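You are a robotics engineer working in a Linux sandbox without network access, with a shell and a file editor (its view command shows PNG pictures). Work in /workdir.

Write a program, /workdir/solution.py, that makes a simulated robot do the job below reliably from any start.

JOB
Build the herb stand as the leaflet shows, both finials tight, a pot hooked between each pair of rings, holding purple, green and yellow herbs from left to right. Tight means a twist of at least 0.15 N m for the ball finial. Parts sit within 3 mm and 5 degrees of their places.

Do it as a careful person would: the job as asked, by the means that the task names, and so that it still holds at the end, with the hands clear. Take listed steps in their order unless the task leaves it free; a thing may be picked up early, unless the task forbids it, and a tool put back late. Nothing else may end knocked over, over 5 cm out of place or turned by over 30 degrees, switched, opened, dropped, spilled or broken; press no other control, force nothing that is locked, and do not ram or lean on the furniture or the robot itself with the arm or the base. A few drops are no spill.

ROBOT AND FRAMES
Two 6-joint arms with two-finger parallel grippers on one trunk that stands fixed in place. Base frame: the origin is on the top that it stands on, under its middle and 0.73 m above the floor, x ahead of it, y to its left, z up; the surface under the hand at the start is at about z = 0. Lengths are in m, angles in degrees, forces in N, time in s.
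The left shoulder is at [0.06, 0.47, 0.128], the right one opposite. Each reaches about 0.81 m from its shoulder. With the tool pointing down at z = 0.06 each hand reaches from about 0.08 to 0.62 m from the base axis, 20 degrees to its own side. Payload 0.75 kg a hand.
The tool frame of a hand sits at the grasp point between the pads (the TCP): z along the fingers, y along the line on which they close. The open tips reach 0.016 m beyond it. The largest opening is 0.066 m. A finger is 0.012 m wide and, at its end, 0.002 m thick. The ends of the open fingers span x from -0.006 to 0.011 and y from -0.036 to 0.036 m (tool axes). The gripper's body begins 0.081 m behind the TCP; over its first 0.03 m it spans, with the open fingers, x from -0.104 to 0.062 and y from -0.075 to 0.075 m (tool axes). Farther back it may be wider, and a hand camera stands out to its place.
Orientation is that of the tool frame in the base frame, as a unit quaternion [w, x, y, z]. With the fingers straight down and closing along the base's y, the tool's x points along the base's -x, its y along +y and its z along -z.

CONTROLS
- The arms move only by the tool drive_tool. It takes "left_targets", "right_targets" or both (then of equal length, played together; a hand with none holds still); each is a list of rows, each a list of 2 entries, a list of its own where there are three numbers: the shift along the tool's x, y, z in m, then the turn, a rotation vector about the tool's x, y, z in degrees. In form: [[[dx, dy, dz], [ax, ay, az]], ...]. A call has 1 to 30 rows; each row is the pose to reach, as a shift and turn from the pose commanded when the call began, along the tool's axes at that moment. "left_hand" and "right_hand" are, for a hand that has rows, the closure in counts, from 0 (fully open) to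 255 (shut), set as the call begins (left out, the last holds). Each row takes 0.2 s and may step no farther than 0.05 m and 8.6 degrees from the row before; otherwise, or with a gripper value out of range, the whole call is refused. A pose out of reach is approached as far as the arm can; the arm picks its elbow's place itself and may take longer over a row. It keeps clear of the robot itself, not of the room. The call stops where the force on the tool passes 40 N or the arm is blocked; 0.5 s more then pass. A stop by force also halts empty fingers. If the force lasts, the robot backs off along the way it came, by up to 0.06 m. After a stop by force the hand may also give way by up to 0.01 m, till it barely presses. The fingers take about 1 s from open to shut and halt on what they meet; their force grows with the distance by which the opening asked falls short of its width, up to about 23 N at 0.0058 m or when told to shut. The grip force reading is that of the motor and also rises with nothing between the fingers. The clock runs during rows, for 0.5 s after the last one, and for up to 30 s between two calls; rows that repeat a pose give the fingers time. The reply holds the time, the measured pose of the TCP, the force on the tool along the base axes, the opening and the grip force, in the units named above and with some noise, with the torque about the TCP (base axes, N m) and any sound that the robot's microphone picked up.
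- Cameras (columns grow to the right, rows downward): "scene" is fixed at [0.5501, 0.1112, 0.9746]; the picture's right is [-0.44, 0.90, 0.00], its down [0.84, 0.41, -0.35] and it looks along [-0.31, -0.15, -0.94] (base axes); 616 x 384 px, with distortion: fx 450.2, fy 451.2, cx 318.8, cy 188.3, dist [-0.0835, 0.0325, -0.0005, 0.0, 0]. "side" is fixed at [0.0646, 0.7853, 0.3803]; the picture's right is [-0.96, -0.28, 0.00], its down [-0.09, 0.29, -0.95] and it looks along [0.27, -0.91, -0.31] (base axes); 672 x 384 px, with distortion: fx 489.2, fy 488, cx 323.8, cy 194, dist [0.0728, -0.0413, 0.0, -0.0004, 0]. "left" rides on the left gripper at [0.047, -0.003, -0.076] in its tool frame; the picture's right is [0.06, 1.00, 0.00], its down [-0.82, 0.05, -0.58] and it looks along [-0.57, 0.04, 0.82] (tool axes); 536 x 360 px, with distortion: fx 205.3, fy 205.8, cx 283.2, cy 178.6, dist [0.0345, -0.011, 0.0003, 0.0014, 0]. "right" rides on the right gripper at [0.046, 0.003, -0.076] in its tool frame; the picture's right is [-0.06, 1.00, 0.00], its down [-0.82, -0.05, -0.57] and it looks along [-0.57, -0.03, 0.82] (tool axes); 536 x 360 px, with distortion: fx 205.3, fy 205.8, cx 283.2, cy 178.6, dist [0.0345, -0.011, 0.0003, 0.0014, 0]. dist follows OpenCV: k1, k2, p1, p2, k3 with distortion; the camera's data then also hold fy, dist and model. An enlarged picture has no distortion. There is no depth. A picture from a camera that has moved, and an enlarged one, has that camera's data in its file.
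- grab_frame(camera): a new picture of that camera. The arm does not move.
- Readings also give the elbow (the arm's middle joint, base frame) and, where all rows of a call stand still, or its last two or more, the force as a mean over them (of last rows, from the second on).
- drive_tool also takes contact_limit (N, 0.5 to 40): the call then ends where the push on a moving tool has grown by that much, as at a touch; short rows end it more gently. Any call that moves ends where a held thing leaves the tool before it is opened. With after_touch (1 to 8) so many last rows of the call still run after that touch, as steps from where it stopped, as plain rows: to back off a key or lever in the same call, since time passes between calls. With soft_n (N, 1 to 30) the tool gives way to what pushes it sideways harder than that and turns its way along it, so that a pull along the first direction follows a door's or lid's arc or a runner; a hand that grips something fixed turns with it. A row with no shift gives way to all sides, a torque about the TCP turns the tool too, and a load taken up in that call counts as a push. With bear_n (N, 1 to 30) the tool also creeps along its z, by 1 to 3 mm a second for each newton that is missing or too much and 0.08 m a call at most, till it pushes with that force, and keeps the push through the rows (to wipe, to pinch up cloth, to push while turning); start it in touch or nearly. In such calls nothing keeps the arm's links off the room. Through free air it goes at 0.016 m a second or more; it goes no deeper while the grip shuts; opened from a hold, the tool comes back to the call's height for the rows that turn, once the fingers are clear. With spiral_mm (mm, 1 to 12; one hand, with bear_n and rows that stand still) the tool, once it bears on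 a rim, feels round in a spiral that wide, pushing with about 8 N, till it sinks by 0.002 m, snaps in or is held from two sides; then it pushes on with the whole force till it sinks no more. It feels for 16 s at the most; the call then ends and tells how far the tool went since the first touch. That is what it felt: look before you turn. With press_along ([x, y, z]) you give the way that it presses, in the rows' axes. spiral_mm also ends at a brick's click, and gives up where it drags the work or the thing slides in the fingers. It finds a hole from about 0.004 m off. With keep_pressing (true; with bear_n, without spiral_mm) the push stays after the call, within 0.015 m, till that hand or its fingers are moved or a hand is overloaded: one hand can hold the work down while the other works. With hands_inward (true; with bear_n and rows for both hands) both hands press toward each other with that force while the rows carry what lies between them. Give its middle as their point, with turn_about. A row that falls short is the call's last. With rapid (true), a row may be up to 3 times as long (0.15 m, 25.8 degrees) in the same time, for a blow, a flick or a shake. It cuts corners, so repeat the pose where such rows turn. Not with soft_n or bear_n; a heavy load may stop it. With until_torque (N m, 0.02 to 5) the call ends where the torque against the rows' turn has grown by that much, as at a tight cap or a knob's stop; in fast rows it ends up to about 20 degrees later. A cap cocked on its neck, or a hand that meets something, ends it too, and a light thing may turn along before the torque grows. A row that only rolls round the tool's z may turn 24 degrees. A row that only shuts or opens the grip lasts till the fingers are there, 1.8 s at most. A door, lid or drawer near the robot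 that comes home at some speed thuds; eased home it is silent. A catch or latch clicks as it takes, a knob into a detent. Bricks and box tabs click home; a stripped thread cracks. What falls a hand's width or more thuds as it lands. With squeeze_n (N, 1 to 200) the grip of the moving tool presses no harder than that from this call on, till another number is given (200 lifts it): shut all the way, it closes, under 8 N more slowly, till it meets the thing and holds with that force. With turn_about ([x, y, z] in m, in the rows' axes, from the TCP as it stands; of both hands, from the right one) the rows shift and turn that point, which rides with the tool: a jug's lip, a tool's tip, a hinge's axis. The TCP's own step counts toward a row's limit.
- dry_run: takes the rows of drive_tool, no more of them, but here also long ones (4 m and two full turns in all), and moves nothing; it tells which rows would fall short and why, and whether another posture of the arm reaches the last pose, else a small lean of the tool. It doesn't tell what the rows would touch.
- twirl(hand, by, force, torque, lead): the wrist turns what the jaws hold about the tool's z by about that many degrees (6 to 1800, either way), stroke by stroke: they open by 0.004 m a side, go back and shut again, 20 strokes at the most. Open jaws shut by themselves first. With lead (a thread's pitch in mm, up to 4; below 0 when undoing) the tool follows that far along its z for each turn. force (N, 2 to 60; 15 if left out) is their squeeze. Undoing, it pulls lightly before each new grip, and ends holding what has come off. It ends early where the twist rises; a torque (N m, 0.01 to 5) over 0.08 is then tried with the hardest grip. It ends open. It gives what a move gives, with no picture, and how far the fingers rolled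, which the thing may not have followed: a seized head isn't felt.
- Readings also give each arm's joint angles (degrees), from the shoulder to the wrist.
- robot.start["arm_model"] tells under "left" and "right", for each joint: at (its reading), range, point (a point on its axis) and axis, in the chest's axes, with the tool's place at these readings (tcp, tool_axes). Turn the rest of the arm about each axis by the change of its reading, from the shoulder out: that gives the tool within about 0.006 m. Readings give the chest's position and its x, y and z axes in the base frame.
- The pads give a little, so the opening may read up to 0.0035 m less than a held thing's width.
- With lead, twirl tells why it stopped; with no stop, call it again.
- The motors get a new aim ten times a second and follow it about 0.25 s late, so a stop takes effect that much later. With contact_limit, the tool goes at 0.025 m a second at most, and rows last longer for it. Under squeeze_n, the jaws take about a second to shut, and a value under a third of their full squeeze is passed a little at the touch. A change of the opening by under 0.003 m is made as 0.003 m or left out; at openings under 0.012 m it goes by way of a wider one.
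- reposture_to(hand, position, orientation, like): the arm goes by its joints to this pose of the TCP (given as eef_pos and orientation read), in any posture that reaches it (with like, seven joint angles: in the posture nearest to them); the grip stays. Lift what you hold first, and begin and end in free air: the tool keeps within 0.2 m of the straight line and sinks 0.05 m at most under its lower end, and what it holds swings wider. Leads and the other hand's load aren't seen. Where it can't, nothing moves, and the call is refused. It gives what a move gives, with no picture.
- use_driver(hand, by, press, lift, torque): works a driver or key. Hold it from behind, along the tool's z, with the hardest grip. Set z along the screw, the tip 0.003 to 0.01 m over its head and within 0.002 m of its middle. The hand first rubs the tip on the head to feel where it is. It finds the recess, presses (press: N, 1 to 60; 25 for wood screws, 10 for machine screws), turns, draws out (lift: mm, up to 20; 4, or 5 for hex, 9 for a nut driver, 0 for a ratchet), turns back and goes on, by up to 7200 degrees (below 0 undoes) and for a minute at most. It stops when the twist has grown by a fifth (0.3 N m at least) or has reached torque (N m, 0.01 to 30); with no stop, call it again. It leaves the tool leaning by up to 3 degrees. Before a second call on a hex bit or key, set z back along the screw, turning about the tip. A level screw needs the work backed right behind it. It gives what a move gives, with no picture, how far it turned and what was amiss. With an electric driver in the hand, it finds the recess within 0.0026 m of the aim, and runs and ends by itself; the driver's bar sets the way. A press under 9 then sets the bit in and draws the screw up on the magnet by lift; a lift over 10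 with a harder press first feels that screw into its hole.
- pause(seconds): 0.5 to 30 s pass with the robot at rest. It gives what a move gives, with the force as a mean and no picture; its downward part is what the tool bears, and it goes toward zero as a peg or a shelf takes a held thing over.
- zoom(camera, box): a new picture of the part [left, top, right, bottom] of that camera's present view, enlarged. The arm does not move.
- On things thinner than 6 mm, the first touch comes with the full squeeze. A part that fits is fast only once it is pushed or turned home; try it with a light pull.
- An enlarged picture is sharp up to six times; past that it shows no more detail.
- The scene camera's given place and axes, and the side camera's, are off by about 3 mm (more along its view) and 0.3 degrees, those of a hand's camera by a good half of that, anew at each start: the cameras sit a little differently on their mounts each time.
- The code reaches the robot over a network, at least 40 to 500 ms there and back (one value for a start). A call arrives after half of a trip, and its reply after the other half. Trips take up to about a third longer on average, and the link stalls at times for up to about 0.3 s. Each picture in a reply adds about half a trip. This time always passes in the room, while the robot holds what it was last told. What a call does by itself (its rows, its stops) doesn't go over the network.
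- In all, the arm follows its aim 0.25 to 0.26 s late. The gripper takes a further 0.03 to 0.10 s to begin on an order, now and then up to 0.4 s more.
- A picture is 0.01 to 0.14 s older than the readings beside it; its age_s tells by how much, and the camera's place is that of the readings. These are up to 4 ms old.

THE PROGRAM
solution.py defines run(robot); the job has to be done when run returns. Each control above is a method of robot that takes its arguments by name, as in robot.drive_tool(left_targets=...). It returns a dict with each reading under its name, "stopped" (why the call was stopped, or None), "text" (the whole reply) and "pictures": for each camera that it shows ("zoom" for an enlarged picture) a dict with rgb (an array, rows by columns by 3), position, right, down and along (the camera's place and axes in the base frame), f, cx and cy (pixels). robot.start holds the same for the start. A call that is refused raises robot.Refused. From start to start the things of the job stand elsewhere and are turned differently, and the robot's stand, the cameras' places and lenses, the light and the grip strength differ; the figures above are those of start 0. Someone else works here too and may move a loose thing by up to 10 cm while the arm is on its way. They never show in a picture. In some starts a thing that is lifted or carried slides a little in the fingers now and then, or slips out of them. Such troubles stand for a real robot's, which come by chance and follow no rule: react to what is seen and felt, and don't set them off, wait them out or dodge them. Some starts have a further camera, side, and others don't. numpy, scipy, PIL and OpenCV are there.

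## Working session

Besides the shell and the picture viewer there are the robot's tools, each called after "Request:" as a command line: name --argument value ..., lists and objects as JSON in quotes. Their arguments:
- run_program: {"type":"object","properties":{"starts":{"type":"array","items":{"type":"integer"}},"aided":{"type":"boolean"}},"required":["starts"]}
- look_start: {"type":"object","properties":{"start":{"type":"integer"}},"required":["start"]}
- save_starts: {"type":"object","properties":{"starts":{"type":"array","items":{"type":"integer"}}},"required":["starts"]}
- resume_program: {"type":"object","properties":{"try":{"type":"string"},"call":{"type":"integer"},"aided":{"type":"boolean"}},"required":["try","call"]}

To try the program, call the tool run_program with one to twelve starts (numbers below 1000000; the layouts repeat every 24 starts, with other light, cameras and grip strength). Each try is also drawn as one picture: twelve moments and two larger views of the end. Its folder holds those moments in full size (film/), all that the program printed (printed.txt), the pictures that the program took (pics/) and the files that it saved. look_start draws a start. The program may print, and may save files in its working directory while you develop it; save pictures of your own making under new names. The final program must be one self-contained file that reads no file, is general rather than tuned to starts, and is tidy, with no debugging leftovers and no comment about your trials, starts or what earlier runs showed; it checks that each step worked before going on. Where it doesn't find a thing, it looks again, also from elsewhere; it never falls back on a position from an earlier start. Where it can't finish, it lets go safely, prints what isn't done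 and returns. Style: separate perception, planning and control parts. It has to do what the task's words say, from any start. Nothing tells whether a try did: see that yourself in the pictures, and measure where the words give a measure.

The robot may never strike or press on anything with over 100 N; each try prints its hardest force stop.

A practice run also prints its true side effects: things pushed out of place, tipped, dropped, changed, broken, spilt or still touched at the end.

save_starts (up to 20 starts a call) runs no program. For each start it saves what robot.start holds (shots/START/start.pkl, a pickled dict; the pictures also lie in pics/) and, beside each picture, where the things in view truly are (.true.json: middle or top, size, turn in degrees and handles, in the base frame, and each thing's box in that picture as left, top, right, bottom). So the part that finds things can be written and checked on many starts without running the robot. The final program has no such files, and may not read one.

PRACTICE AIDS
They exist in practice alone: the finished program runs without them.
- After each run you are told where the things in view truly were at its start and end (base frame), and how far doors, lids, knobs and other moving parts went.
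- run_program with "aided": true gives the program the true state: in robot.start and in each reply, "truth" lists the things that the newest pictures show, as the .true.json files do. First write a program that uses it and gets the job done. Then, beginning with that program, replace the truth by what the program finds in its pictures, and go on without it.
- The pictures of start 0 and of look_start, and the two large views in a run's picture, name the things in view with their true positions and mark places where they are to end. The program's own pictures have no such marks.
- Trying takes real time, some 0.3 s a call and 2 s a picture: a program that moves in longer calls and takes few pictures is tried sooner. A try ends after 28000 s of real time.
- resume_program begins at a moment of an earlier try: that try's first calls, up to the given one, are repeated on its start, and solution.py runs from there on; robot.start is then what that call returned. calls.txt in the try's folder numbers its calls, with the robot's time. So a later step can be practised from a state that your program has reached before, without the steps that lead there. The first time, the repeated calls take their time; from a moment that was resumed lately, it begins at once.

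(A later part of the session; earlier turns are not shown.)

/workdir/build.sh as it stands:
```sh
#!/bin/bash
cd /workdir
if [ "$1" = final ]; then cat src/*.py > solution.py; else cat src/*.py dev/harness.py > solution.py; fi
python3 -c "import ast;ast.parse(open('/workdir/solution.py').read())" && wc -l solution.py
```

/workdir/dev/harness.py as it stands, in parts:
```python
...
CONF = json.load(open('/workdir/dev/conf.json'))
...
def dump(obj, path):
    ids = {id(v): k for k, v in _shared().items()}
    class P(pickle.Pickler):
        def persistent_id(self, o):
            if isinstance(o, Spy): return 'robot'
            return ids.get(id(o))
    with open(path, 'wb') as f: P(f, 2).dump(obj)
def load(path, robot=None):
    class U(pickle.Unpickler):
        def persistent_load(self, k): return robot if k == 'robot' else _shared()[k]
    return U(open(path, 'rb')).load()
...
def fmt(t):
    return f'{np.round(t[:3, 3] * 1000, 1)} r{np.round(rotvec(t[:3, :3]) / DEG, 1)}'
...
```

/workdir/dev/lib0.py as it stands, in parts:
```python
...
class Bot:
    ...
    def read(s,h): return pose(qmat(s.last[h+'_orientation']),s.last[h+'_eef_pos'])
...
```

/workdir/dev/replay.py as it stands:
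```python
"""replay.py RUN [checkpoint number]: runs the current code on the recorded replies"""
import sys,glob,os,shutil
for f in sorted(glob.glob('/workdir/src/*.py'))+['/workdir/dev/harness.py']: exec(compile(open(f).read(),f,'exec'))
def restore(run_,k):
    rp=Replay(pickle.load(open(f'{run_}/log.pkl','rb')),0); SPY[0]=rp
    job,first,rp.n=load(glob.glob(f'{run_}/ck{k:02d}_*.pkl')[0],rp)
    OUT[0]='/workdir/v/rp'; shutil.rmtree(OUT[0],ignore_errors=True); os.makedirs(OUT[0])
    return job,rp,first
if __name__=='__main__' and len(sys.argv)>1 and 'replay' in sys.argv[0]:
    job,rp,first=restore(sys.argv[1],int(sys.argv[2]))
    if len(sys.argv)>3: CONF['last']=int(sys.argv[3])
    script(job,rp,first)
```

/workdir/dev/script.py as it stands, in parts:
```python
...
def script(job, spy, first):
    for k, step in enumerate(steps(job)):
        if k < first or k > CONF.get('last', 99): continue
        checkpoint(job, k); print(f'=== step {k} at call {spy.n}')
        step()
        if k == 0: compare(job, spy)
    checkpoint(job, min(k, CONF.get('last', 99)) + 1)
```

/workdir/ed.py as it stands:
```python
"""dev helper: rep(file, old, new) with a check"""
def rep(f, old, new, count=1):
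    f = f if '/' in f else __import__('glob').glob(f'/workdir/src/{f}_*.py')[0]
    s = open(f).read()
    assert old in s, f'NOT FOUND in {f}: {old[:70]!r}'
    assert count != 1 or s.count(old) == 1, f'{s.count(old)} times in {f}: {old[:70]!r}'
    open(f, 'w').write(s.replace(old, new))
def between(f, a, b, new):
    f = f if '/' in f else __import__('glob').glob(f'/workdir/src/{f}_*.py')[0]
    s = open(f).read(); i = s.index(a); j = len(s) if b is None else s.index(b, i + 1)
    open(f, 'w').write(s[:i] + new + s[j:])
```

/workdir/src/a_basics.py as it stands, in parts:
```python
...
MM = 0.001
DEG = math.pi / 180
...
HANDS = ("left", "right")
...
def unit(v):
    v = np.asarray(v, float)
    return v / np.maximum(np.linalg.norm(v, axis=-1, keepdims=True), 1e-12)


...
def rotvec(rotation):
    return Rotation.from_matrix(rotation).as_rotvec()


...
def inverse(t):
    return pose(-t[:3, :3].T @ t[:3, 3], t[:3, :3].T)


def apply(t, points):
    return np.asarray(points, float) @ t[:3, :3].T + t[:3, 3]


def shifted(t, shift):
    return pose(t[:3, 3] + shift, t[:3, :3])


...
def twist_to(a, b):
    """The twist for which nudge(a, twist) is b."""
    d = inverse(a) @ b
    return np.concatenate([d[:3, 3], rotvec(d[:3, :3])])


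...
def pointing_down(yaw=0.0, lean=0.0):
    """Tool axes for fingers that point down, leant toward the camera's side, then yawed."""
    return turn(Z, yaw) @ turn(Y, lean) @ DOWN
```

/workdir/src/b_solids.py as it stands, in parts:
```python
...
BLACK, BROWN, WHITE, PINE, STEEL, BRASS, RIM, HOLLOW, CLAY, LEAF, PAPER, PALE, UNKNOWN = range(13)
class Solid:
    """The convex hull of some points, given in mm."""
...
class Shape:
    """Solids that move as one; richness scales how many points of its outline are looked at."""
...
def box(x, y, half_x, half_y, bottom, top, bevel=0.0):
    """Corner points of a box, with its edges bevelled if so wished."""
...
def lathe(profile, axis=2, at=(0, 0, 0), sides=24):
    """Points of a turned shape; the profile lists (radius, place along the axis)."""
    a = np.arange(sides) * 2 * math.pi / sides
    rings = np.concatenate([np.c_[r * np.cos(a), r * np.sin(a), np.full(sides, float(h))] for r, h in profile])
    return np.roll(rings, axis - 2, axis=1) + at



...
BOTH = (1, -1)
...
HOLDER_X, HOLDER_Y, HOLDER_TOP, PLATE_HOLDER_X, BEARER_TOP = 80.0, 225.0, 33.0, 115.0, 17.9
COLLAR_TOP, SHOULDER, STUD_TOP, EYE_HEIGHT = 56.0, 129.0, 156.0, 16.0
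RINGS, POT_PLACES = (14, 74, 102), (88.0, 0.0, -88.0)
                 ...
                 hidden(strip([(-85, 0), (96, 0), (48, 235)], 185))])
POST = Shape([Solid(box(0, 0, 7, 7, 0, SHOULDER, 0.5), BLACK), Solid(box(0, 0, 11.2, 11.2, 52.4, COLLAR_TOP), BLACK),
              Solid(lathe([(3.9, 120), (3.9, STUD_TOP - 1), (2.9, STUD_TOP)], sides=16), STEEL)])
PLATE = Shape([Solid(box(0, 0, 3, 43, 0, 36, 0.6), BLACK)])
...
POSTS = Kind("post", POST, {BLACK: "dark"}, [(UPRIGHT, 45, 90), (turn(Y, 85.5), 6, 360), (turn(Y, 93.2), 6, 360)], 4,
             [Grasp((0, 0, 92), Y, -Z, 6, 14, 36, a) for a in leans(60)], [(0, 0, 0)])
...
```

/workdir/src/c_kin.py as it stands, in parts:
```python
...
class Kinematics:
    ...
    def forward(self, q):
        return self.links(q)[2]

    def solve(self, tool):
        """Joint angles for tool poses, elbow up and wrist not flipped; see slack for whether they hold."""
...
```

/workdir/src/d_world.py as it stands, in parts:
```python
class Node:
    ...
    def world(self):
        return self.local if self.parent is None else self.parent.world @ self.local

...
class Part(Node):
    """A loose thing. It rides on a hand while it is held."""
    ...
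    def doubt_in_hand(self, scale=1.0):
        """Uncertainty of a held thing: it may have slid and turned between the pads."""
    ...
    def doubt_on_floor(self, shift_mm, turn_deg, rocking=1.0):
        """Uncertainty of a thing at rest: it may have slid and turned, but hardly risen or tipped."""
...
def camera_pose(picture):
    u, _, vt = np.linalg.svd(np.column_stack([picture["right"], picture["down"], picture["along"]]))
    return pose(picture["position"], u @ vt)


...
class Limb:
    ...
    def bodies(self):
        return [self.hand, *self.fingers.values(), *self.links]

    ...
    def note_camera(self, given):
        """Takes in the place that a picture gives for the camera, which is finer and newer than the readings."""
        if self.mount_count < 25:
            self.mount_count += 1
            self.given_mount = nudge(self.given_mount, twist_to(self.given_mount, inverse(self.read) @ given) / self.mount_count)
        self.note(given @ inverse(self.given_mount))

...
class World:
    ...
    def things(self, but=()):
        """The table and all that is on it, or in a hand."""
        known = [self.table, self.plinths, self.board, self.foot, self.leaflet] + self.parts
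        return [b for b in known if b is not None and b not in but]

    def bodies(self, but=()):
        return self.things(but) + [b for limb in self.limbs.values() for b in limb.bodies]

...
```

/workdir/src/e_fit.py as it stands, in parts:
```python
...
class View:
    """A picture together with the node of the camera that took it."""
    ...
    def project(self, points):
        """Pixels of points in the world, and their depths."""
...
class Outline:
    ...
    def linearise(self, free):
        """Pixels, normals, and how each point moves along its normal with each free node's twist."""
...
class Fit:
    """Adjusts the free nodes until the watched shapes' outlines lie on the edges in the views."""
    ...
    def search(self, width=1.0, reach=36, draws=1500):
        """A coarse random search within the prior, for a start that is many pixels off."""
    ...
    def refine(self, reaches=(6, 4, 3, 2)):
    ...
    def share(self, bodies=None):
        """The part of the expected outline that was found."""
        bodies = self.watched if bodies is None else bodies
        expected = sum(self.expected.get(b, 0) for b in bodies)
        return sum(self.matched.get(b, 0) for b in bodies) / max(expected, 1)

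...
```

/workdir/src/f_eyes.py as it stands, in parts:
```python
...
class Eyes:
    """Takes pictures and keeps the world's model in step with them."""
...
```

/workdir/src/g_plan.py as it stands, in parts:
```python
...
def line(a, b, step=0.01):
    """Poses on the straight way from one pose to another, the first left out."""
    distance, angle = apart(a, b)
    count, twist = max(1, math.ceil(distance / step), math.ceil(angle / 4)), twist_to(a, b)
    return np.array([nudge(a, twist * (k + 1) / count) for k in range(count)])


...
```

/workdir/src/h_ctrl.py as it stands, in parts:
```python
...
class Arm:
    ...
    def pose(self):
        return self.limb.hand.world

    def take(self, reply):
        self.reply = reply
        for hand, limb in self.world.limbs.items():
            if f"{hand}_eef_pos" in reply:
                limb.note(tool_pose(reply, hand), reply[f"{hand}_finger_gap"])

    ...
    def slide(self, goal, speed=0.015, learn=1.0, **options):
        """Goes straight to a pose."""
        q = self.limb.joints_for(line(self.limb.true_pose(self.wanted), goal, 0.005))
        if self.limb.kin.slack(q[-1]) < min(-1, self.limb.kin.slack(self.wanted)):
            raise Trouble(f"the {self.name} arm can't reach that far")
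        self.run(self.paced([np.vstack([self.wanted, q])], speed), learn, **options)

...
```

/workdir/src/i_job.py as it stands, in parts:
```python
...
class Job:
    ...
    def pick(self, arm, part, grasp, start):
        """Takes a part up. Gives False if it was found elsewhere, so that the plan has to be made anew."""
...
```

View /workdir/start0/pics/000_side.png

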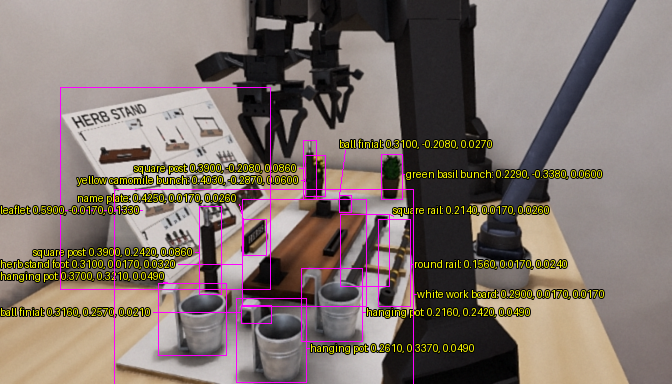

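```bash
cd /workdir; cat > dev/t6.py <<'E'
import sys; sys.argv=['x']
exec(open('/workdir/dev/replay.py').read())
for run_ in ('runs/010_start0','runs/009_start0','runs/009_start6','runs/009_start7'):
  log=pickle.load(open(run_+'/log.pkl','rb'))
  job=load(glob.glob(run_+'/ck01_*')[0],None)[0]; w=job.world
  for n,name,kw,r in log:
    if name=='grab_frame' and kw['camera'] in HANDS and n<36:
      h=kw['camera']; p=r['pictures'][h]; p=dict(p,rgb=cv2.imdecode(p['rgb'],1)); limb=w.limbs[h]; limb.note_camera(camera_pose(p)); v=View(p,limb.camera)
      w.parts=[]
      Fit([v],w.things(),[limb.hand],[w.board,w.foot]).search().refine()
      for sgn in BOTH:
        out=[]
        for z in np.arange(52,74,2.0):
            q=Part(POSTS,w.board.world@at(80,sgn*225,8)); q.shape=Shape([POST.solids[0],Solid(box(0,0,11.2,11.2,z-3.6,z),BLACK),POST.solids[2]]); q.doubt_on_floor(1,2,2)
            f=Fit([v],w.bodies()+[q],[q],[q]).refine((4,3,2)); out.append(f'{z:.0f}:{f.share():.2f}')
        if f.expected.get(q,0)>20: print('collar',run_,n,sgn,f.expected[q],' '.join(out))
E
python3 dev/t6.py 2>&1 | grep -E "collar|Error"; sed -n 1,200p dev/ba.py | grep -n "run\|log" | head; ls runs/006_start24/pics | tr '\n' ' ' | cut -c1-600
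```

```text
collar runs/010_start0 27 1 27 52:0.00 54:0.00 56:0.00 58:0.04 60:0.00 62:0.04 64:0.08 66:0.07 68:0.07 70:0.10 72:0.07
collar runs/010_start0 29 1 28 52:0.18 54:0.16 56:0.15 58:0.24 60:0.17 62:0.19 64:0.21 66:0.19 68:0.15 70:0.10 72:0.14
collar runs/010_start0 32 -1 35 52:0.12 54:0.16 56:0.12 58:0.09 60:0.03 62:0.06 64:0.09 66:0.06 68:0.09 70:0.09 72:0.09
collar runs/010_start0 34 -1 22 52:0.08 54:0.08 56:0.04 58:0.17 60:0.08 62:0.14 64:0.05 66:0.10 68:0.17 70:0.04 72:0.14
collar runs/009_start0 35 1 28 52:0.00 54:0.00 56:0.04 58:0.04 60:0.04 62:0.04 64:0.07 66:0.07 68:0.03 70:0.07 72:0.07
collar runs/009_start6 32 1 37 52:0.03 54:0.03 56:0.03 58:0.00 60:0.04 62:0.00 64:0.03 66:0.03 68:0.06 70:0.05 72:0.05
collar runs/009_start6 34 1 21 52:0.33 54:0.26 56:0.21 58:0.17 60:0.19 62:0.22 64:0.29 66:0.22 68:0.28 70:0.20 72:0.24
11:runs=['006_start24','006_start5','006_start2','005_start24']
12:data={r:pickle.load(open(f'runs/{r}/log.pkl','rb')) for r in runs}
21:    for r in runs:
23:        groups=[[e] for e in d['log'] if e['kind']=='pic' and e['cam'] in HANDS]+[[e for e in d['log'] if e['kind']=='pic' and e['cam']==c] for c in('scene','side')]
000_left.json 000_left.png 000_right.json 000_right.png 000_scene.json 000_scene.png 000_side.json 000_side.png 002_scene.json 002_scene.png 003_zoom.json 003_zoom.png 004_zoom.json 004_zoom.png 005_zoom.json 005_zoom.png 006_zoom.json 006_zoom.png 007_zoom.json 007_zoom.png 008_zoom.json 008_zoom.png 009_zoom.json 009_zoom.png 010_zoom.json 010_zoom.png 011_zoom.json 011_zoom.png 012_zoom.json 012_zoom.png 013_zoom.json 013_zoom.png 015_zoom.json 015_zoom.png 016_zoom.json 016_zoom.png 017_zoom.json 017_zoom.png 018_zoom.json 018_zoom.png 019_zoom.json 019_zoom.png 021_left.json 021_left.png 
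```

```bash
cd /workdir; sed -i 's/limb.note_camera(camera_pose(p))/limb.mount_count=99; limb.note_camera(camera_pose(p))/' dev/t6.py; python3 dev/t6.py 2>&1 | grep -E "collar|Error"; ls runs/006_start24/pics | grep png | tr '\n' ' ' | cut -c300-1200; sed -n 1,49p dev/geo.py | grep -n -i "col"
```

```text
collar runs/010_start0 27 1 39 52:0.80 54:0.72 56:0.71 58:0.74 60:0.75 62:0.74 64:0.87 66:0.90 68:0.97 70:0.95 72:0.95
collar runs/010_start0 29 1 32 52:0.87 54:0.89 56:0.93 58:0.93 60:0.91 62:0.90 64:0.86 66:1.00 68:1.00 70:1.00 72:0.94
collar runs/010_start0 29 -1 24 52:0.58 54:0.62 56:0.61 58:0.57 60:0.46 62:0.50 64:0.46 66:0.56 68:0.62 70:0.65 72:0.62
collar runs/010_start0 32 -1 34 52:0.78 54:0.78 56:0.78 58:0.76 60:0.80 62:0.83 64:0.86 66:0.97 68:0.95 70:0.94 72:0.97
collar runs/010_start0 34 1 26 52:0.72 54:0.75 56:0.75 58:0.72 60:0.68 62:0.72 64:0.72 66:0.68 68:0.81 70:0.88 72:0.88
collar runs/010_start0 34 -1 32 52:0.77 54:0.85 56:0.92 58:0.86 60:0.84 62:0.85 64:0.85 66:0.93 68:0.93 70:0.94 72:0.84
collar runs/009_start0 35 1 39 52:0.76 54:0.79 56:0.79 58:0.76 60:0.82 62:0.79 64:0.92 66:0.97 68:0.97 70:0.97 72:0.87
collar runs/009_start6 32 1 36 52:0.74 54:0.74 56:0.74 58:0.78 60:0.76 62:0.78 64:0.84 66:0.95 68:0.97 70:0.97 72:0.92
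collar runs/009_start6 34 1 27 52:0.83 54:0.90 56:0.83 58:0.81 60:0.86 62:0.87 64:0.93 66:0.93 68:0.91 70:1.00 72:1.00
collar runs/009_start6 34 -1 24 52:0.71 54:0.76 56:0.75 58:0.75 60:0.75 62:0.78 64:0.83 66:0.83 68:0.87 70:0.90 72:0.88
ng 026_left.png 029_left.png 031_left.png 034_left.png 036_left.png 038_left.png 041_left.png 043_left.png 045_left.png 048_left.png 050_left.png 053_left.png 055_left.png 058_left.png 061_left.png 063_left.png 065_left.png 068_left.png 070_left.png 073_left.png 077_right.png 079_right.png 081_right.png 084_right.png 086_right.png 089_right.png 091_right.png 093_right.png 096_right.png 098_right.png 100_right.png 103_right.png 105_right.png 108_right.png 110_right.png 113_right.png 115_right.png 117_right.png 120_right.png 122_right.png 124_right.png 127_right.png 
5: postw=7,postz=128,pbev=.7,colw=11,col0=52,col1=56,studr=4,studz=156,
17:    S['post']=[(box(0,0,g.postw,g.postw,0,g.postz,g.pbev),BLACK),(box(0,0,g.colw,g.colw,g.col0,g.col1),BLACK),(lathe([(g.studr,120),(g.studr,g.studz-1),(g.studr-1,g.studz)]),STEEL)]
```

```bash
cd /workdir; cat > dev/dimfit.py <<'E'
"""helpers: refit dimensions of a shape on recorded looks"""
import sys; sys.argv=['x']
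exec(open('/workdir/dev/replay.py').read())
import copy
def collect(run_,ck,calls,last=99):
    job,rp,first=restore(run_,ck); got=[]; base=globals().setdefault('_l0',Eyes.look)
    def l2(self,hands,focus=(),close_up=None,**k):
        s=base(self,hands,focus,close_up,**k)
        if rp.n in calls:
            dump((self.latest,self.world,list(focus)),'/tmp/c.pkl'); got.append(load('/tmp/c.pkl'))
            if rp.n==max(calls): raise KeyboardInterrupt
        return s
    Eyes.look=l2; CONF['last']=last; so=sys.stdout; sys.stdout=io.StringIO()
    try: script(job,rp,first)
    except BaseException as e: err=repr(e)
    sys.stdout=so; Eyes.look=base
    return got
def dimfit(got,make,x0,pick=lambda w,f:f[0],rounds=3,doubt=(1,1,1)):
    """Gauss-Newton over dims with per-look pose"""
    x=np.array(x0,float)
    for it in range(rounds):
        H=np.eye(len(x))/9; g=np.zeros(len(x)); shares=[]
        for views,w,focus in got:
            p=pick(w,focus); p.shape=make(*x)
            if p.parent is None or p.parent is w.foot: p.doubt_on_floor(*doubt)
            else: p.doubt_in_hand(1)
            f=Fit(views,w.bodies(),[p],[p]).refine((5,3,2)); shares.append(round(f.share(),2)); n=0; J=[];D=[]
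            for o in f.outlines:
                px,nr,jac=o.linearise([p]); J.append(jac/o.slop[:,None]); eye=apply(inverse(p.world),o.view.camera.world[:3,3]); rays=unit(o.points-eye)
                sol=np.array([[ (o.points[i]@s.planes[:,:3].T+s.planes[:,3]).max() for s in p.shape.solids] for i in range(len(o.points))]); sol=np.abs(sol).argmin(1)
                cols=[]
                for k in range(len(x)):
                    x2=x.copy(); x2[k]+=.05; s2=make(*x2); d=np.zeros_like(o.points)
                    for i,(a,b) in enumerate(zip(p.shape.solids,s2.solids)):
                        for j in np.flatnonzero(sol==i):
                            A,B=a.points[a.ends[:,0]],a.points[a.ends[:,1]]; t=np.clip(np.sum((o.points[j]-A)*(B-A),1)/np.sum((B-A)**2,1),0,1); e=np.linalg.norm(A+(B-A)*t[:,None]-o.points[j],axis=1).argmin()
                            dv=b.points-a.points; d[j]=dv[a.ends[e,0]]*(1-t[e])+dv[a.ends[e,1]]*t[e]
                    cols.append(np.sum((o.view.project(apply(p.world,o.points+d))[0]-px)*nr,1)/.05/o.slop)
                D.append(np.array(cols).T)
            J,D=np.concatenate(J),np.concatenate(D); wt=f.trust*np.clip(1-(f.left/2.5)**2,0,1)**2/.5
            P=np.linalg.inv(J.T@(J*wt[:,None])+np.linalg.inv(f.prior)); JD=J.T@(D*wt[:,None])
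            H+=D.T@(D*wt[:,None])-JD.T@P@JD; g+=D.T@(wt*f.left)-JD.T@P@(J.T@(wt*f.left))
            got_f=f
        x+=np.linalg.solve(H,g); print(x,'+-',np.sqrt(np.diag(np.linalg.inv(H))),shares)
    return x
E
cat > dev/t7.py <<'E'
exec(open('/workdir/dev/dimfit.py').read())
got=collect('runs/010_start0',1,(38,41,45,57,84,98)); print(len(got))
mk=lambda w,sh,cw,c0,c1,r,top:Shape([Solid(box(0,0,w,w,0,sh,.5),BLACK),Solid(box(0,0,cw,cw,c0,c1),BLACK),Solid(lathe([(r,120),(r,top-1),(r-1,top)],sides=16),STEEL)])
for views,w,f in got:
    p=f[0]; p.shape=mk(7,129,11.2,63,67,3.9,156)
    if p.parent is not None and p.parent is not w.foot: p.doubt_in_hand(3)
    else: p.doubt_on_floor(1,2,3)
    Fit(views,w.bodies(),[p],[p]).search().refine()
dimfit(got,mk,(7,129,11.2,63,67,3.9,156),rounds=5,doubt=(1,2,1))
E
python3 dev/t7.py
```

```text
6
[  7.08 129.02  11.11  63.07  66.84   3.62 155.96] +- [0.03 0.2  0.05 0.35 0.35 0.03 0.2 ] [0.99, 0.98, 0.98, 0.94, 0.93, 0.85]
[  7.1  129.02  11.11  63.03  66.76   3.58 155.95] +- [0.03 0.2  0.05 0.35 0.35 0.03 0.21] [0.98, 0.99, 0.93, 0.98, 0.97, 0.89]
[  7.09 129.    11.11  63.    66.73   3.57 155.88] +- [0.03 0.2  0.05 0.35 0.35 0.03 0.21] [0.97, 0.98, 0.95, 0.98, 0.97, 0.88]
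[  7.09 129.02  11.11  62.98  66.7    3.57 155.91] +- [0.03 0.2  0.05 0.35 0.35 0.03 0.21] [0.97, 0.98, 0.94, 0.99, 0.97, 0.9]
[  7.09 128.99  11.11  62.97  66.67   3.57 155.89] +- [0.03 0.2  0.05 0.35 0.35 0.03 0.21] [0.97, 0.98, 0.96, 0.98, 0.97, 0.89]
```

```bash
cd /workdir; python3 - <<'E'
from ed import *
rep('b',"COLLAR_TOP, SHOULDER, STUD_TOP, EYE_HEIGHT = 56.0,","COLLAR_TOP, SHOULDER, STUD_TOP, EYE_HEIGHT = 66.9,")
rep('b',"Solid(box(0, 0, 7, 7, 0, SHOULDER, 0.5), BLACK), Solid(box(0, 0, 11.2, 11.2, 52.4, COLLAR_TOP), BLACK)","Solid(box(0, 0, 7.05, 7.05, 0, SHOULDER, 0.5), BLACK), Solid(box(0, 0, 11.1, 11.1, 63, COLLAR_TOP), BLACK)")
rep('b',"lathe([(3.9, 120), (3.9, STUD_TOP - 1), (2.9, STUD_TOP)], sides=16)","lathe([(3.7, 120), (3.7, STUD_TOP - 1), (2.7, STUD_TOP)], sides=16)")
E
cp dev/script.py dev/script_main.py
cat > dev/script.py <<'E'
def script(job,spy,first):
    arm=job.arms['left']; limb=arm.limb; kin=limb.kin
    job.arms['right'].slide(pose((.34,-.4,.3),pointing_down()),.03)
    def raw(aims,**o):
        rows=[[t[:3].tolist(),(t[3:]/DEG).tolist()] for t in (twist_to(arm.command,a) for a in aims)]
        arm.take(spy.drive_tool(left_targets=rows,**o)); arm.command=aims[-1]
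    def show(tag,G):
        d=(limb.read[:3,3]-G[:3,3])*1000; r=rotvec(limb.read[:3,:3]@G[:3,:3].T)/DEG
        print(f'{tag:12s} d {d} r {r} cmd-read q {kin.solve(arm.command)-limb.q} F {arm.reply["left_ft_force"]}')
    def fix(C,G,g=1):
        return pose(C[:3,3]+g*(G[:3,3]-limb.read[:3,3]),Rotation.from_rotvec(g*rotvec(G[:3,:3]@limb.read[:3,:3].T)).as_matrix()@C[:3,:3])
    for G in (pose((.335,.162,.24),pointing_down(0,0)),pose((.335,.017,.24),pointing_down(90,20)),):
        L=line(arm.command,G,.02)
        for i in range(0,len(L),10): raw(list(L[i:i+10]))
        print('pose',fmt(G),limb.q); show('arrive',G)
        for k in range(3): arm.take(spy.pause(seconds=(.5,1,3)[k])); show('pause',G)
        C=G
        for amp in (4,8,15):
            for k in range(3):
                raw([shifted(C,Z*amp*MM*s) for s in (1,1,.6,.25,0)]); show(f'updown{amp}',G)
        for k in range(6):
            C=fix(C,G,1 if k<3 else .7); raw([shifted(C,Z*10*MM*s) for s in (1,1,.6,.25,0)]); show('corr10',G)
        arm.take(spy.pause(seconds=2)); show('pause',G)
        for k in range(1,7):
            raw([shifted(C,-Z*MM*(5*k-s)) for s in (2.5,0)]); show(f'down{5*k}',shifted(G,-Z*5*k*MM))
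        raw([shifted(C,Z*10*MM*s) for s in (-1,1,1,.6,.25,0)]); show('again',G)
        raw([shifted(C,-Z*MM*s) for s in range(3,31,3)]); show('down30',shifted(G,-Z*30*MM))
        raw([shifted(C,Z*10*MM*s) for s in (-1,1,1,.6,.25,0)]); show('again',G)
        for k in range(3):
            C=shifted(C,Y*MM); G=shifted(G,Y*MM); raw([shifted(C,Z*10*MM*s) for s in (1,1,.6,.25,0)]); show('y+1',G)
        for k in range(3):
            C=shifted(C,-X*MM); G=shifted(G,-X*MM); raw([shifted(C,Z*10*MM*s) for s in (1,1,.6,.25,0)]); show('x-1',G)
        for k in range(5):
            C=fix(C,G,1 if k<3 else .7); q=kin.solve(C); A=np.array([.5,1.2,.8,.8,.8,.8])
            raw([kin.forward(q+A*s) for s in (1,1,-.7,-.7,.5,.5,-.35,-.35,.2,.2,-.1,0)]); show('dither',G)
        raw([shifted(C,-Z*MM*s) for s in range(3,31,3)]); show('down30',shifted(G,-Z*30*MM))
E
./build.sh
```

```text
1712 solution.py
```

Request:
run_program --starts '[0,1]'

```text
start 0: the program ran to its end; ended at 158 s after 85 calls; force stops 0; side effects: none; picture: runs/011_start0/film.png
truly, at the start (base frame, m): name plate middle [0.425, 0.017, 0.026], turned -90.0 degrees; square post middle [0.39, -0.208, 0.086], turned -90.0 degrees; square rail middle [0.214, 0.017, 0.026], turned -90.0 degrees; hanging pot middle [0.37, 0.321, 0.049], turned -69.0 degrees; round rail middle [0.156, 0.017, 0.024], turned -90.0 degrees; purple lavender bunch middle [0.142, -0.242, 0.06], turned 77.0 degrees; yellow camomile bunch middle [0.403, -0.287, 0.06], turned -136.0 degrees; hanging pot middle [0.261, 0.337, 0.049], turned -90.0 degrees; green basil bunch middle [0.229, -0.338, 0.06], turned -76.0 degrees; square post middle [0.39, 0.242, 0.086], turned -90.0 degrees; hanging pot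 middle [0.216, 0.242, 0.049], turned -90.0 degrees; ball finial middle [0.316, 0.257, 0.021], turned 81.0 degrees; ball finial middle [0.31, -0.208, 0.027], turned -90.0 degrees; herb stand foot middle [0.31, 0.017, 0.032], turned -90.0 degrees; white work board middle [0.29, 0.017, 0.017], turned -90.0 degrees; leaflet middle [0.59, -0.017, 0.133], turned -90.0 degrees
truly, at the end (base frame, m): name plate middle [0.425, 0.017, 0.026], turned -90.0 degrees; square post middle [0.39, -0.208, 0.086], turned -90.0 degrees; square rail middle [0.214, 0.017, 0.026], turned -90.0 degrees; hanging pot middle [0.37, 0.321, 0.049], turned -69.0 degrees; round rail middle [0.156, 0.017, 0.024], turned -90.0 degrees; purple lavender bunch middle [0.142, -0.242, 0.06], turned 77.0 degrees; yellow camomile bunch middle [0.403, -0.287, 0.06], turned -136.0 degrees; hanging pot middle [0.261, 0.337, 0.049], turned -90.0 degrees; green basil bunch middle [0.229, -0.338, 0.06], turned -76.0 degrees; square post middle [0.39, 0.242, 0.086], turned -90.0 degrees; hanging pot middle [0.216, 0.242, 0.049], turned -90.0 degrees; ball finial middle [0.316, 0.257, 0.021], turned 81.0 degrees; ball finial middle [0.31, -0.208, 0.027], turned -90.0 degrees; herb stand foot middle [0.31, 0.017, 0.032], turned -90.0 degrees; white work board middle [0.29, 0.017, 0.017], turned -90.0 degrees; leaflet middle [0.59, -0.017, 0.133], turned -90.0 degrees

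start 1: the program ran to its end; ended at 158 s after 85 calls; force stops 0; side effects: none; picture: runs/011_start1/film.png
truly, at the start (base frame, m): name plate middle [0.375, -0.033, 0.026], turned -90.0 degrees; square post middle [0.34, -0.258, 0.086], turned -90.0 degrees; square rail middle [0.154, -0.06, 0.026], turned 88.0 degrees; hanging pot middle [0.316, 0.281, 0.049], turned 31.0 degrees; round rail middle [0.106, -0.033, 0.024], turned -90.0 degrees; purple lavender bunch middle [0.194, -0.376, 0.06], turned -176.0 degrees; yellow camomile bunch middle [0.334, -0.382, 0.06], turned 61.0 degrees; hanging pot middle [0.211, 0.287, 0.049], turned -90.0 degrees; green basil bunch middle [0.097, -0.297, 0.06], turned -82.0 degrees; square post middle [0.34, 0.192, 0.086], turned -90.0 degrees; hanging pot middle [0.166, 0.192, 0.049], turned -90.0 degrees; ball finial middle [0.26, 0.192, 0.027], turned -90.0 degrees; ball finial middle [0.26, -0.258, 0.027], turned -90.0 degrees; herb stand foot middle [0.26, -0.033, 0.032], turned -90.0 degrees; white work board middle [0.24, -0.033, 0.017], turned -90.0 degrees; leaflet middle [0.521, 0.057, 0.133], turned -89.0 degrees
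truly, at the end (base frame, m): name plate middle [0.375, -0.033, 0.026], turned -90.0 degrees; square post middle [0.34, -0.258, 0.086], turned -90.0 degrees; square rail middle [0.154, -0.06, 0.026], turned 88.0 degrees; hanging pot middle [0.316, 0.281, 0.049], turned 31.0 degrees; round rail middle [0.106, -0.033, 0.024], turned -90.0 degrees; purple lavender bunch middle [0.194, -0.376, 0.06], turned -176.0 degrees; yellow camomile bunch middle [0.334, -0.382, 0.06], turned 61.0 degrees; hanging pot middle [0.211, 0.287, 0.049], turned -90.0 degrees; green basil bunch middle [0.097, -0.297, 0.06], turned -82.0 degrees; square post middle [0.34, 0.192, 0.086], turned -90.0 degrees; hanging pot middle [0.166, 0.192, 0.049], turned -90.0 degrees; ball finial middle [0.26, 0.192, 0.027], turned -90.0 degrees; ball finial middle [0.26, -0.258, 0.027], turned -90.0 degrees; herb stand foot middle [0.26, -0.033, 0.032], turned -90.0 degrees; leaflet middle [0.521, 0.057, 0.133], turned -89.0 degrees; white work board middle [0.24, -0.033, 0.017], turned -90.0 degrees
```

```bash
cd /workdir; cat runs/011_start0/dev.txt | grep -v "^   \[" | sed 's/  */ /g' | cut -c1-150; grep -m1 "pause:" runs/011_start0/dev.txt
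```

```text
pose [335. 162. 240.] r[ 0. 180. 0.] [48.41 11.65 73.79 -0.13 95.06 48.63]
arrive d [ 1.6 -3. -6.2] r [0.46 0.23 0.23] cmd-read q [-0.17 -0.94 0.12 0.13 0.33 -0.39] F [4.2, -5.0, 0.0]
pause d [ 0.9 -2.5 -5.9] r [0.69 0.46 0.11] cmd-read q [-0.19 -1.01 0.27 0.11 -0.08 -0.3 ] F [2.1, -3.2, -1.2]
pause d [ 0.9 -2.4 -5.6] r [0.69 0.46 0.11] cmd-read q [-0.18 -1. 0.31 0.11 -0.13 -0.29] F [3.0, -2.1, 0.1]
pause d [ 0.9 -2.2 -4.9] r [0.57 0.34 0.11] cmd-read q [-0.17 -0.86 0.25 0.12 -0.05 -0.27] F [1.5, -3.2, -0.1]
updown4 d [ 0.4 -1.2 -3.9] r [0.8 0.46 0.11] cmd-read q [-0.16 -0.83 0.4 0.19 -0.48 -0.26] F [1.8, -2.9, 0.8]
updown4 d [ 0.5 -1.6 -5.7] r [0.69 0.46 0.11] cmd-read q [-0.15 -0.82 0.04 0.11 -0.04 -0.25] F [5.7, -6.2, 2.9]
updown4 d [ 0.5 -1.5 -3.8] r [0.57 0.34 0.11] cmd-read q [-0.15 -0.71 0.26 0.12 -0.2 -0.25] F [4.1, -5.6, 3.6]
updown8 d [ 0.9 -1.8 -3. ] r [0.46 0.23 0.11] cmd-read q [-0.14 -0.71 0.41 0.13 -0.2 -0.24] F [4.0, -5.7, 2.7]
updown8 d [ 1.2 -2. -1.1] r [0.34 0.11 0.11] cmd-read q [-0.13 -0.71 0.77 0.14 -0.4 -0.23] F [3.5, -4.3, 2.5]
updown8 d [ 1. -1.9 -1.8] r [0.34 0.23 0.11] cmd-read q [-0.1 -0.7 0.63 0.06 -0.34 -0.21] F [4.1, -4.1, 2.8]
updown15 d [ 0.9 -1.6 -2.8] r [0.46 0.23 0.11] cmd-read q [-0.12 -0.69 0.41 0.13 -0.22 -0.22] F [3.7, -5.0, 3.4]
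updown15 d [ 0.8 -1.6 -1.9] r [0.34 0.11 0.11] cmd-read q [-0.13 -0.57 0.43 0.14 -0.19 -0.23] F [3.4, -4.4, 3.1]
updown15 d [ 0.5 -1.7 -2.6] r [0.34 0.23 0.11] cmd-read q [-0.13 -0.59 0.31 0.06 -0.14 -0.24] F [4.0, -4.3, 2.9]
corr10 d [ 0.2 -0.5 -0.9] r [0.34 0. 0.11] cmd-read q [-0.27 -0.86 0.51 0.29 -0.32 -0.47] F [4.8, -5.7, 2.0]
corr10 d [-0.1 0.1 -1.2] r [-0.11 0.34 -0.34] cmd-read q [-0.11 -0.91 0.35 -0.04 -0.25 -0. ] F [5.9, -5.9, 2.4]
corr10 d [1. 0.8 2.3] r [-0.23 -0.23 0.23] cmd-read q [ 0.06 -0.73 0.55 -0.03 -0.3 -0.06] F [5.4, -4.8, 2.7]
corr10 d [0.5 0.5 1.2] r [-0.23 -0.23 0.23] cmd-read q [ 0.1 -0.56 0.41 -0.02 -0.11 -0.18] F [5.1, -4.1, 2.5]
corr10 d [-0.5 1.1 1.7] r [ 0.11 -0.11 -0.11] cmd-read q [ 0.04 -0.43 0.49 0.14 -0.42 -0.04] F [3.4, -4.5, 1.8]
corr10 d [-0.6 -0.2 0.9] r [-0.23 0. -0.11] cmd-read q [ 0.04 -0.33 0.43 -0.06 -0.29 0.03] F [3.7, -5.0, 3.0]
pause d [-0.7 0. 0.7] r [-0.23 0. -0.11] cmd-read q [ 0.05 -0.28 0.32 -0.06 -0.23 0.03] F [3.2, -4.2, 2.5]
down5 d [-0.7 -0.2 -0.7] r [-0.23 0. -0.11] cmd-read q [ 0.03 -0.29 0.06 -0.06 0.04 0.02] F [3.0, -4.4, 2.5]
down10 d [-0.4 -0.3 -0.2] r [-0.23 0. -0.11] cmd-read q [ 0.06 -0.36 0.25 -0.06 -0.08 0.04] F [4.4, -3.3, 2.9]
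down15 d [-0.4 -0.6 -0.3] r [-0.23 0.11 -0.11] cmd-read q [ 0.07 -0.46 0.37 -0.15 -0.18 0.05] F [3.7, -3.5, 1.7]
down20 d [-0.4 -0.4 -0.6] r [-0.11 0.11 -0.11] cmd-read q [ 0.05 -0.49 0.35 -0.07 -0.22 0.04] F [3.1, -3.7, 2.9]
down25 d [-0.1 -0.6 0. ] r [-0.23 0. -0.11] cmd-read q [ 0.06 -0.45 0.41 -0.06 -0.16 0.05] F [2.8, -3.7, 2.3]
down30 d [-0.5 -0.3 -0.7] r [-0.11 0.11 -0.11] cmd-read q [ 0.05 -0.47 0.3 -0.07 -0.19 0.04] F [2.5, -4.1, 1.8]
again d [-0.4 -0.2 4.3] r [-0.46 -0.23 -0.11] cmd-read q [ 0.06 -0.19 0.89 -0.04 -0.56 0.04] F [2.4, -2.5, 2.6]
down30 d [-0.5 -0.7 0.4] r [-0.23 0. -0.11] cmd-read q [ 0.01 -0.41 0.44 -0.06 -0.22 -0. ] F [2.9, -3.6, 1.9]
again d [-0.7 0. 2.6] r [-0.46 -0.11 -0.11] cmd-read q [ 0.09 -0.14 0.49 -0.13 -0.29 0.06] F [2.4, -2.2, 2.7]
y+1 d [-1. -0.6 0.7] r [-0.34 0. -0.11] cmd-read q [ 0. -0.27 0.3 -0.14 -0.14 -0.02] F [2.6, -3.9, 2.9]
y+1 d [-1. -1. 0.9] r [-0.23 0. -0.11] cmd-read q [-0.07 -0.4 0.52 -0.06 -0.31 -0.09] F [3.6, -2.7, 1.8]
y+1 d [-0.7 -1.3 -0.6] r [-0.23 0.11 -0.11] cmd-read q [-0.03 -0.51 0.39 -0.14 -0.14 -0.05] F [4.1, -3.9, 1.9]
x-1 d [-0.2 -1. -1.5] r [ 0. 0.23 -0.11] cmd-read q [ 0.02 -0.7 0.47 -0.08 -0.28 -0. ] F [3.9, -3.8, 2.3]
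x-1 d [ 0.3 -0.3 -3.4] r [ 0.11 0.34 -0.11] cmd-read q [ 0.14 -0.74 0.16 -0.09 -0.1 0.12] F [5.0, -6.4, 2.4]
x-1 d [ 0.7 -0.5 -3. ] r [0.11 0.34 0. ] cmd-read q [ 0.17 -0.84 0.37 -0.09 -0.21 0.03] F [3.9, -4.8, 2.7]
dither d [-1.7 1.5 2.9] r [-0.46 -0.46 0.11] cmd-read q [ 0.11 0.05 -0.29 -0.05 0.21 -0.14] F [3.5, -2.3, 3.0]
dither d [-0.2 -0.1 -1.4] r [ 0.34 0.34 -0.34] cmd-read q [ 0.09 -0.27 -0.13 -0.08 -0.12 0.19] F [0.8, -1.0, -1.3]
dither d [ 0.4 -1.2 0.7] r [-0.11 -0.46 0.23] cmd-read q [-0.11 -0.24 -0.03 0.19 0.14 -0.22] F [2.4, -2.1, 2.2]
dither d [-0.8 0. 1.5] r [-0.11 -0.11 -0.23] cmd-read q [-0.14 -0.04 -0.05 0.12 0.01 0.05] F [-0.7, 1.5, -1.6]
dither d [ 0.6 0.5 -0.8] r [0. 0.11 0.34] cmd-read q [ 0.04 -0.15 -0.14 0.03 0.09 -0.2 ] F [0.9, -1.2, 0.5]
down30 d [ 1.4 -0.5 0.8] r [0. 0. 0.34] cmd-read q [-0.01 -0.38 0.48 0.11 -0.23 -0.25] F [3.4, -2.6, 2.1]
pose [335. 17. 240.] r[ 116.4 -116.4 20.5] [ 54.54 24.15 55.97 11.25 83.76 144.82]
arrive d [-0.6 0.9 0.6] r [ 0.37 -0.09 -0.07] cmd-read q [-0.1 0.01 0.18 0.3 -0.43 -0.08] F [-3.4, 4.8, -1.5]
pause d [-0.3 0.6 0.6] r [ 0.37 -0.09 -0.07] cmd-read q [-0.1 -0.1 0.36 0.3 -0.5 -0.08] F [-2.1, 3.2, -0.5]
pause d [-0.3 0.4 0.6] r [ 0.21 -0.09 -0.07] cmd-read q [-0.07 -0.02 0.19 0.2 -0.29 -0.03] F [-1.6, 2.7, -0.3]
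pause d [-0.2 0.4 0.7] r [ 0.21 -0.09 -0.07] cmd-read q [-0.06 -0.04 0.25 0.2 -0.32 -0.03] F [-1.5, 1.4, -0.8]
updown4 d [ 0.4 -0.7 2.5] r [-0.12 -0.24 0.04] cmd-read q [-0.06 -0.1 0.62 0.15 -0.26 -0.14] F [1.6, -1.9, 2.9]
updown4 d [ 0.3 -0.4 1.5] r [ 0.13 -0.15 0.11] cmd-read q [-0.09 -0.21 0.65 0.25 -0.42 -0.25] F [2.7, -3.5, 2.5]
updown4 d [ 0.5 -0.8 3.7] r [-0.12 -0.24 0.04] cmd-read q [-0.06 -0.2 1.01 0.16 -0.54 -0.19] F [0.4, -2.2, 3.4]
updown8 d [ 0.9 -1.2 1.2] r [ 0.04 -0.08 0.01] cmd-read q [-0.03 -0.43 0.94 0.11 -0.47 -0.13] F [2.4, -3.4, 2.8]
updown8 d [ 0.6 -0.7 -1. ] r [0.29 0.01 0.08] cmd-read q [-0.06 -0.41 0.52 0.2 -0.33 -0.18] F [3.1, -3.3, 2.8]
updown8 d [ 0.5 -0.6 -0.6] r [0.29 0.01 0.08] cmd-read q [-0.06 -0.39 0.57 0.2 -0.4 -0.2 ] F [3.9, -3.7, 2.7]
updown15 d [ 0.5 -0.5 -1.7] r [0.37 0.09 0.07] cmd-read q [-0.05 -0.42 0.43 0.17 -0.34 -0.16] F [4.2, -4.9, 2.7]
updown15 d [ 0.9 -1.2 -2.8] r [ 0.46 0.16 -0.03] cmd-read q [-0.05 -0.7 0.69 0.15 -0.45 -0.09] F [4.3, -6.0, 3.4]
updown15 d [ 0.9 -1.5 -2.3] r [0.37 0.09 0.07] cmd-read q [-0.08 -0.67 0.71 0.18 -0.37 -0.2 ] F [2.5, -5.1, 3.0]
corr10 d [ 0.4 -1.3 -4.4] r [ 0.38 0.4 -0.07] cmd-read q [-0.08 -1.31 0.96 0.07 -0.53 -0.18] F [5.7, -7.8, 2.9]
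corr10 d [-0.1 -0.5 -3.2] r [ 0.21 0.07 -0.09] cmd-read q [-0.15 -1.45 0.61 0.12 -0.26 -0.08] F [6.9, -8.1, 2.7]
corr10 d [-0.5 0.3 2. ] r [0.21 0.09 0.07] cmd-read q [-0.2 -1.58 1.25 0.21 -0.96 -0.34] F [5.7, -7.3, 2.9]
corr10 d [ 0.1 -0.2 -0.3] r [ 0.05 -0.09 -0.07] cmd-read q [-0.22 -1.58 1.08 0.28 -0.72 -0.21] F [6.3, -9.3, 3.6]
corr10 d [-0.2 0. 0.5] r [-0.03 -0.17 -0.05] cmd-read q [-0.27 -1.46 0.99 0.38 -0.63 -0.2 ] F [5.1, -7.9, 3.3]
corr10 d [0. 0.3 1.7] r [-0.12 -0.08 0.01] cmd-read q [-0.23 -1.37 1.12 0.33 -0.74 -0.22] F [4.7, -7.9, 3.0]
pause d [-0.1 0.4 1.9] r [-0.2 -0.16 0.03] cmd-read q [-0.24 -1.24 0.93 0.35 -0.57 -0.2 ] F [4.5, -7.0, 2.7]
down5 d [-0.3 0.5 -1. ] r [0.13 0.2 0.21] cmd-read q [-0.24 -1.47 0.81 0.31 -0.66 -0.42] F [5.5, -8.2, 3.0]
down10 d [ 0.7 0. -0.7] r [0.04 0.11 0.15] cmd-read q [-0.18 -1.64 1.11 0.3 -0.69 -0.3 ] F [5.1, -8.3, 3.3]
down15 d [ 0.6 0.3 -1.4] r [0.05 0.12 0.23] cmd-read q [-0.17 -1.55 0.85 0.32 -0.51 -0.35] F [6.2, -8.8, 2.6]
down20 d [ 0.6 0.2 -1.4] r [0.13 0.2 0.21] cmd-read q [-0.17 -1.68 1.07 0.31 -0.71 -0.39] F [6.2, -8.2, 1.7]
down25 d [ 0.4 0.5 -1.4] r [0.05 0.12 0.23] cmd-read q [-0.18 -1.51 0.78 0.32 -0.48 -0.36] F [4.7, -7.1, 2.9]
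down30 d [ 0.4 0.5 -0.8] r [0.05 0.12 0.23] cmd-read q [-0.18 -1.54 0.93 0.33 -0.61 -0.4 ] F [5.8, -7.0, 2.4]
again d [-1.4 2. 7.8] r [-0.78 -0.36 0.31] cmd-read q [-0.22 -0.4 0.61 0.26 -0.45 -0.47] F [2.4, -3.8, 2.8]
down30 d [ 0.1 1.2 -1.3] r [0.05 0.12 0.23] cmd-read q [-0.16 -1.35 0.55 0.32 -0.41 -0.33] F [5.0, -7.0, 2.0]
again d [-1.2 2.4 10.2] r [-0.95 -0.37 0.23] cmd-read q [-0.13 -0.34 0.94 0.13 -0.71 -0.37] F [2.6, -3.0, 2.3]
y+1 d [-0.8 2.2 7.5] r [-0.78 -0.38 0.15] cmd-read q [-0.14 -0.45 0.62 0.21 -0.45 -0.22] F [2.6, -4.5, 3.2]
y+1 d [-0.5 1.7 5.9] r [-0.68 -0.29 0.22] cmd-read q [-0.15 -0.63 0.62 0.21 -0.38 -0.29] F [3.1, -5.8, 3.4]
y+1 d [-0.4 0.9 4.8] r [-0.44 -0.21 0.2 ] cmd-read q [-0.22 -0.97 1.01 0.31 -0.65 -0.39] F [3.5, -6.4, 2.8]
x-1 d [0.6 1. 4.4] r [-0.46 -0.2 0.28] cmd-read q [-0.12 -1.06 1.07 0.28 -0.62 -0.37] F [3.6, -6.3, 2.7]
x-1 d [1.3 1.6 3.1] r [-0.27 -0.01 0.41] cmd-read q [-0. -1.19 1.06 0.24 -0.74 -0.41] F [5.3, -6.6, 4.3]
x-1 d [1.7 1.8 1.3] r [-0.12 0.14 0.31] cmd-read q [ 0.08 -1.33 0.96 0.16 -0.74 -0.23] F [6.4, -7.9, 3.7]
dither d [-2.1 0.7 5.1] r [-0.62 -0.63 -0.3 ] cmd-read q [-0.11 -0.39 0.32 0.26 -0.22 0.02] F [1.8, -2.8, 0.6]
dither d [ 1.5 0.1 -2.6] r [0.21 0.12 0.23] cmd-read q [ 0.02 -0.67 0.31 0.31 -0.15 -0.06] F [3.5, -3.8, 2.4]
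dither d [-0.9 -0.9 0.1] r [-0.19 -0.01 -0.08] cmd-read q [-0.09 -0.59 0.16 0.21 0.09 -0.06] F [4.3, -5.6, 2.6]
dither d [-0.2 0.5 1.5] r [-0.04 -0.03 -0.16] cmd-read q [-0.02 -0.52 0.34 0.19 -0.19 0.1 ] F [3.1, -4.4, 1.7]
dither d [-0.2 -1.4 1. ] r [ 0.05 -0.04 0.25] cmd-read q [-0.21 -0.83 0.95 0.39 -0.43 -0.43] F [3.2, -5.3, 3.0]
down30 d [-0.2 -1.2 -6.3] r [0.62 0.38 0.26] cmd-read q [-0.19 -1.23 0.3 0.38 -0.09 -0.4 ] F [5.2, -7.5, 2.0]
calls 85 t 157.7 real 94 {'drive_tool': 84, 'pause': 9}
   [3] pause: 
```

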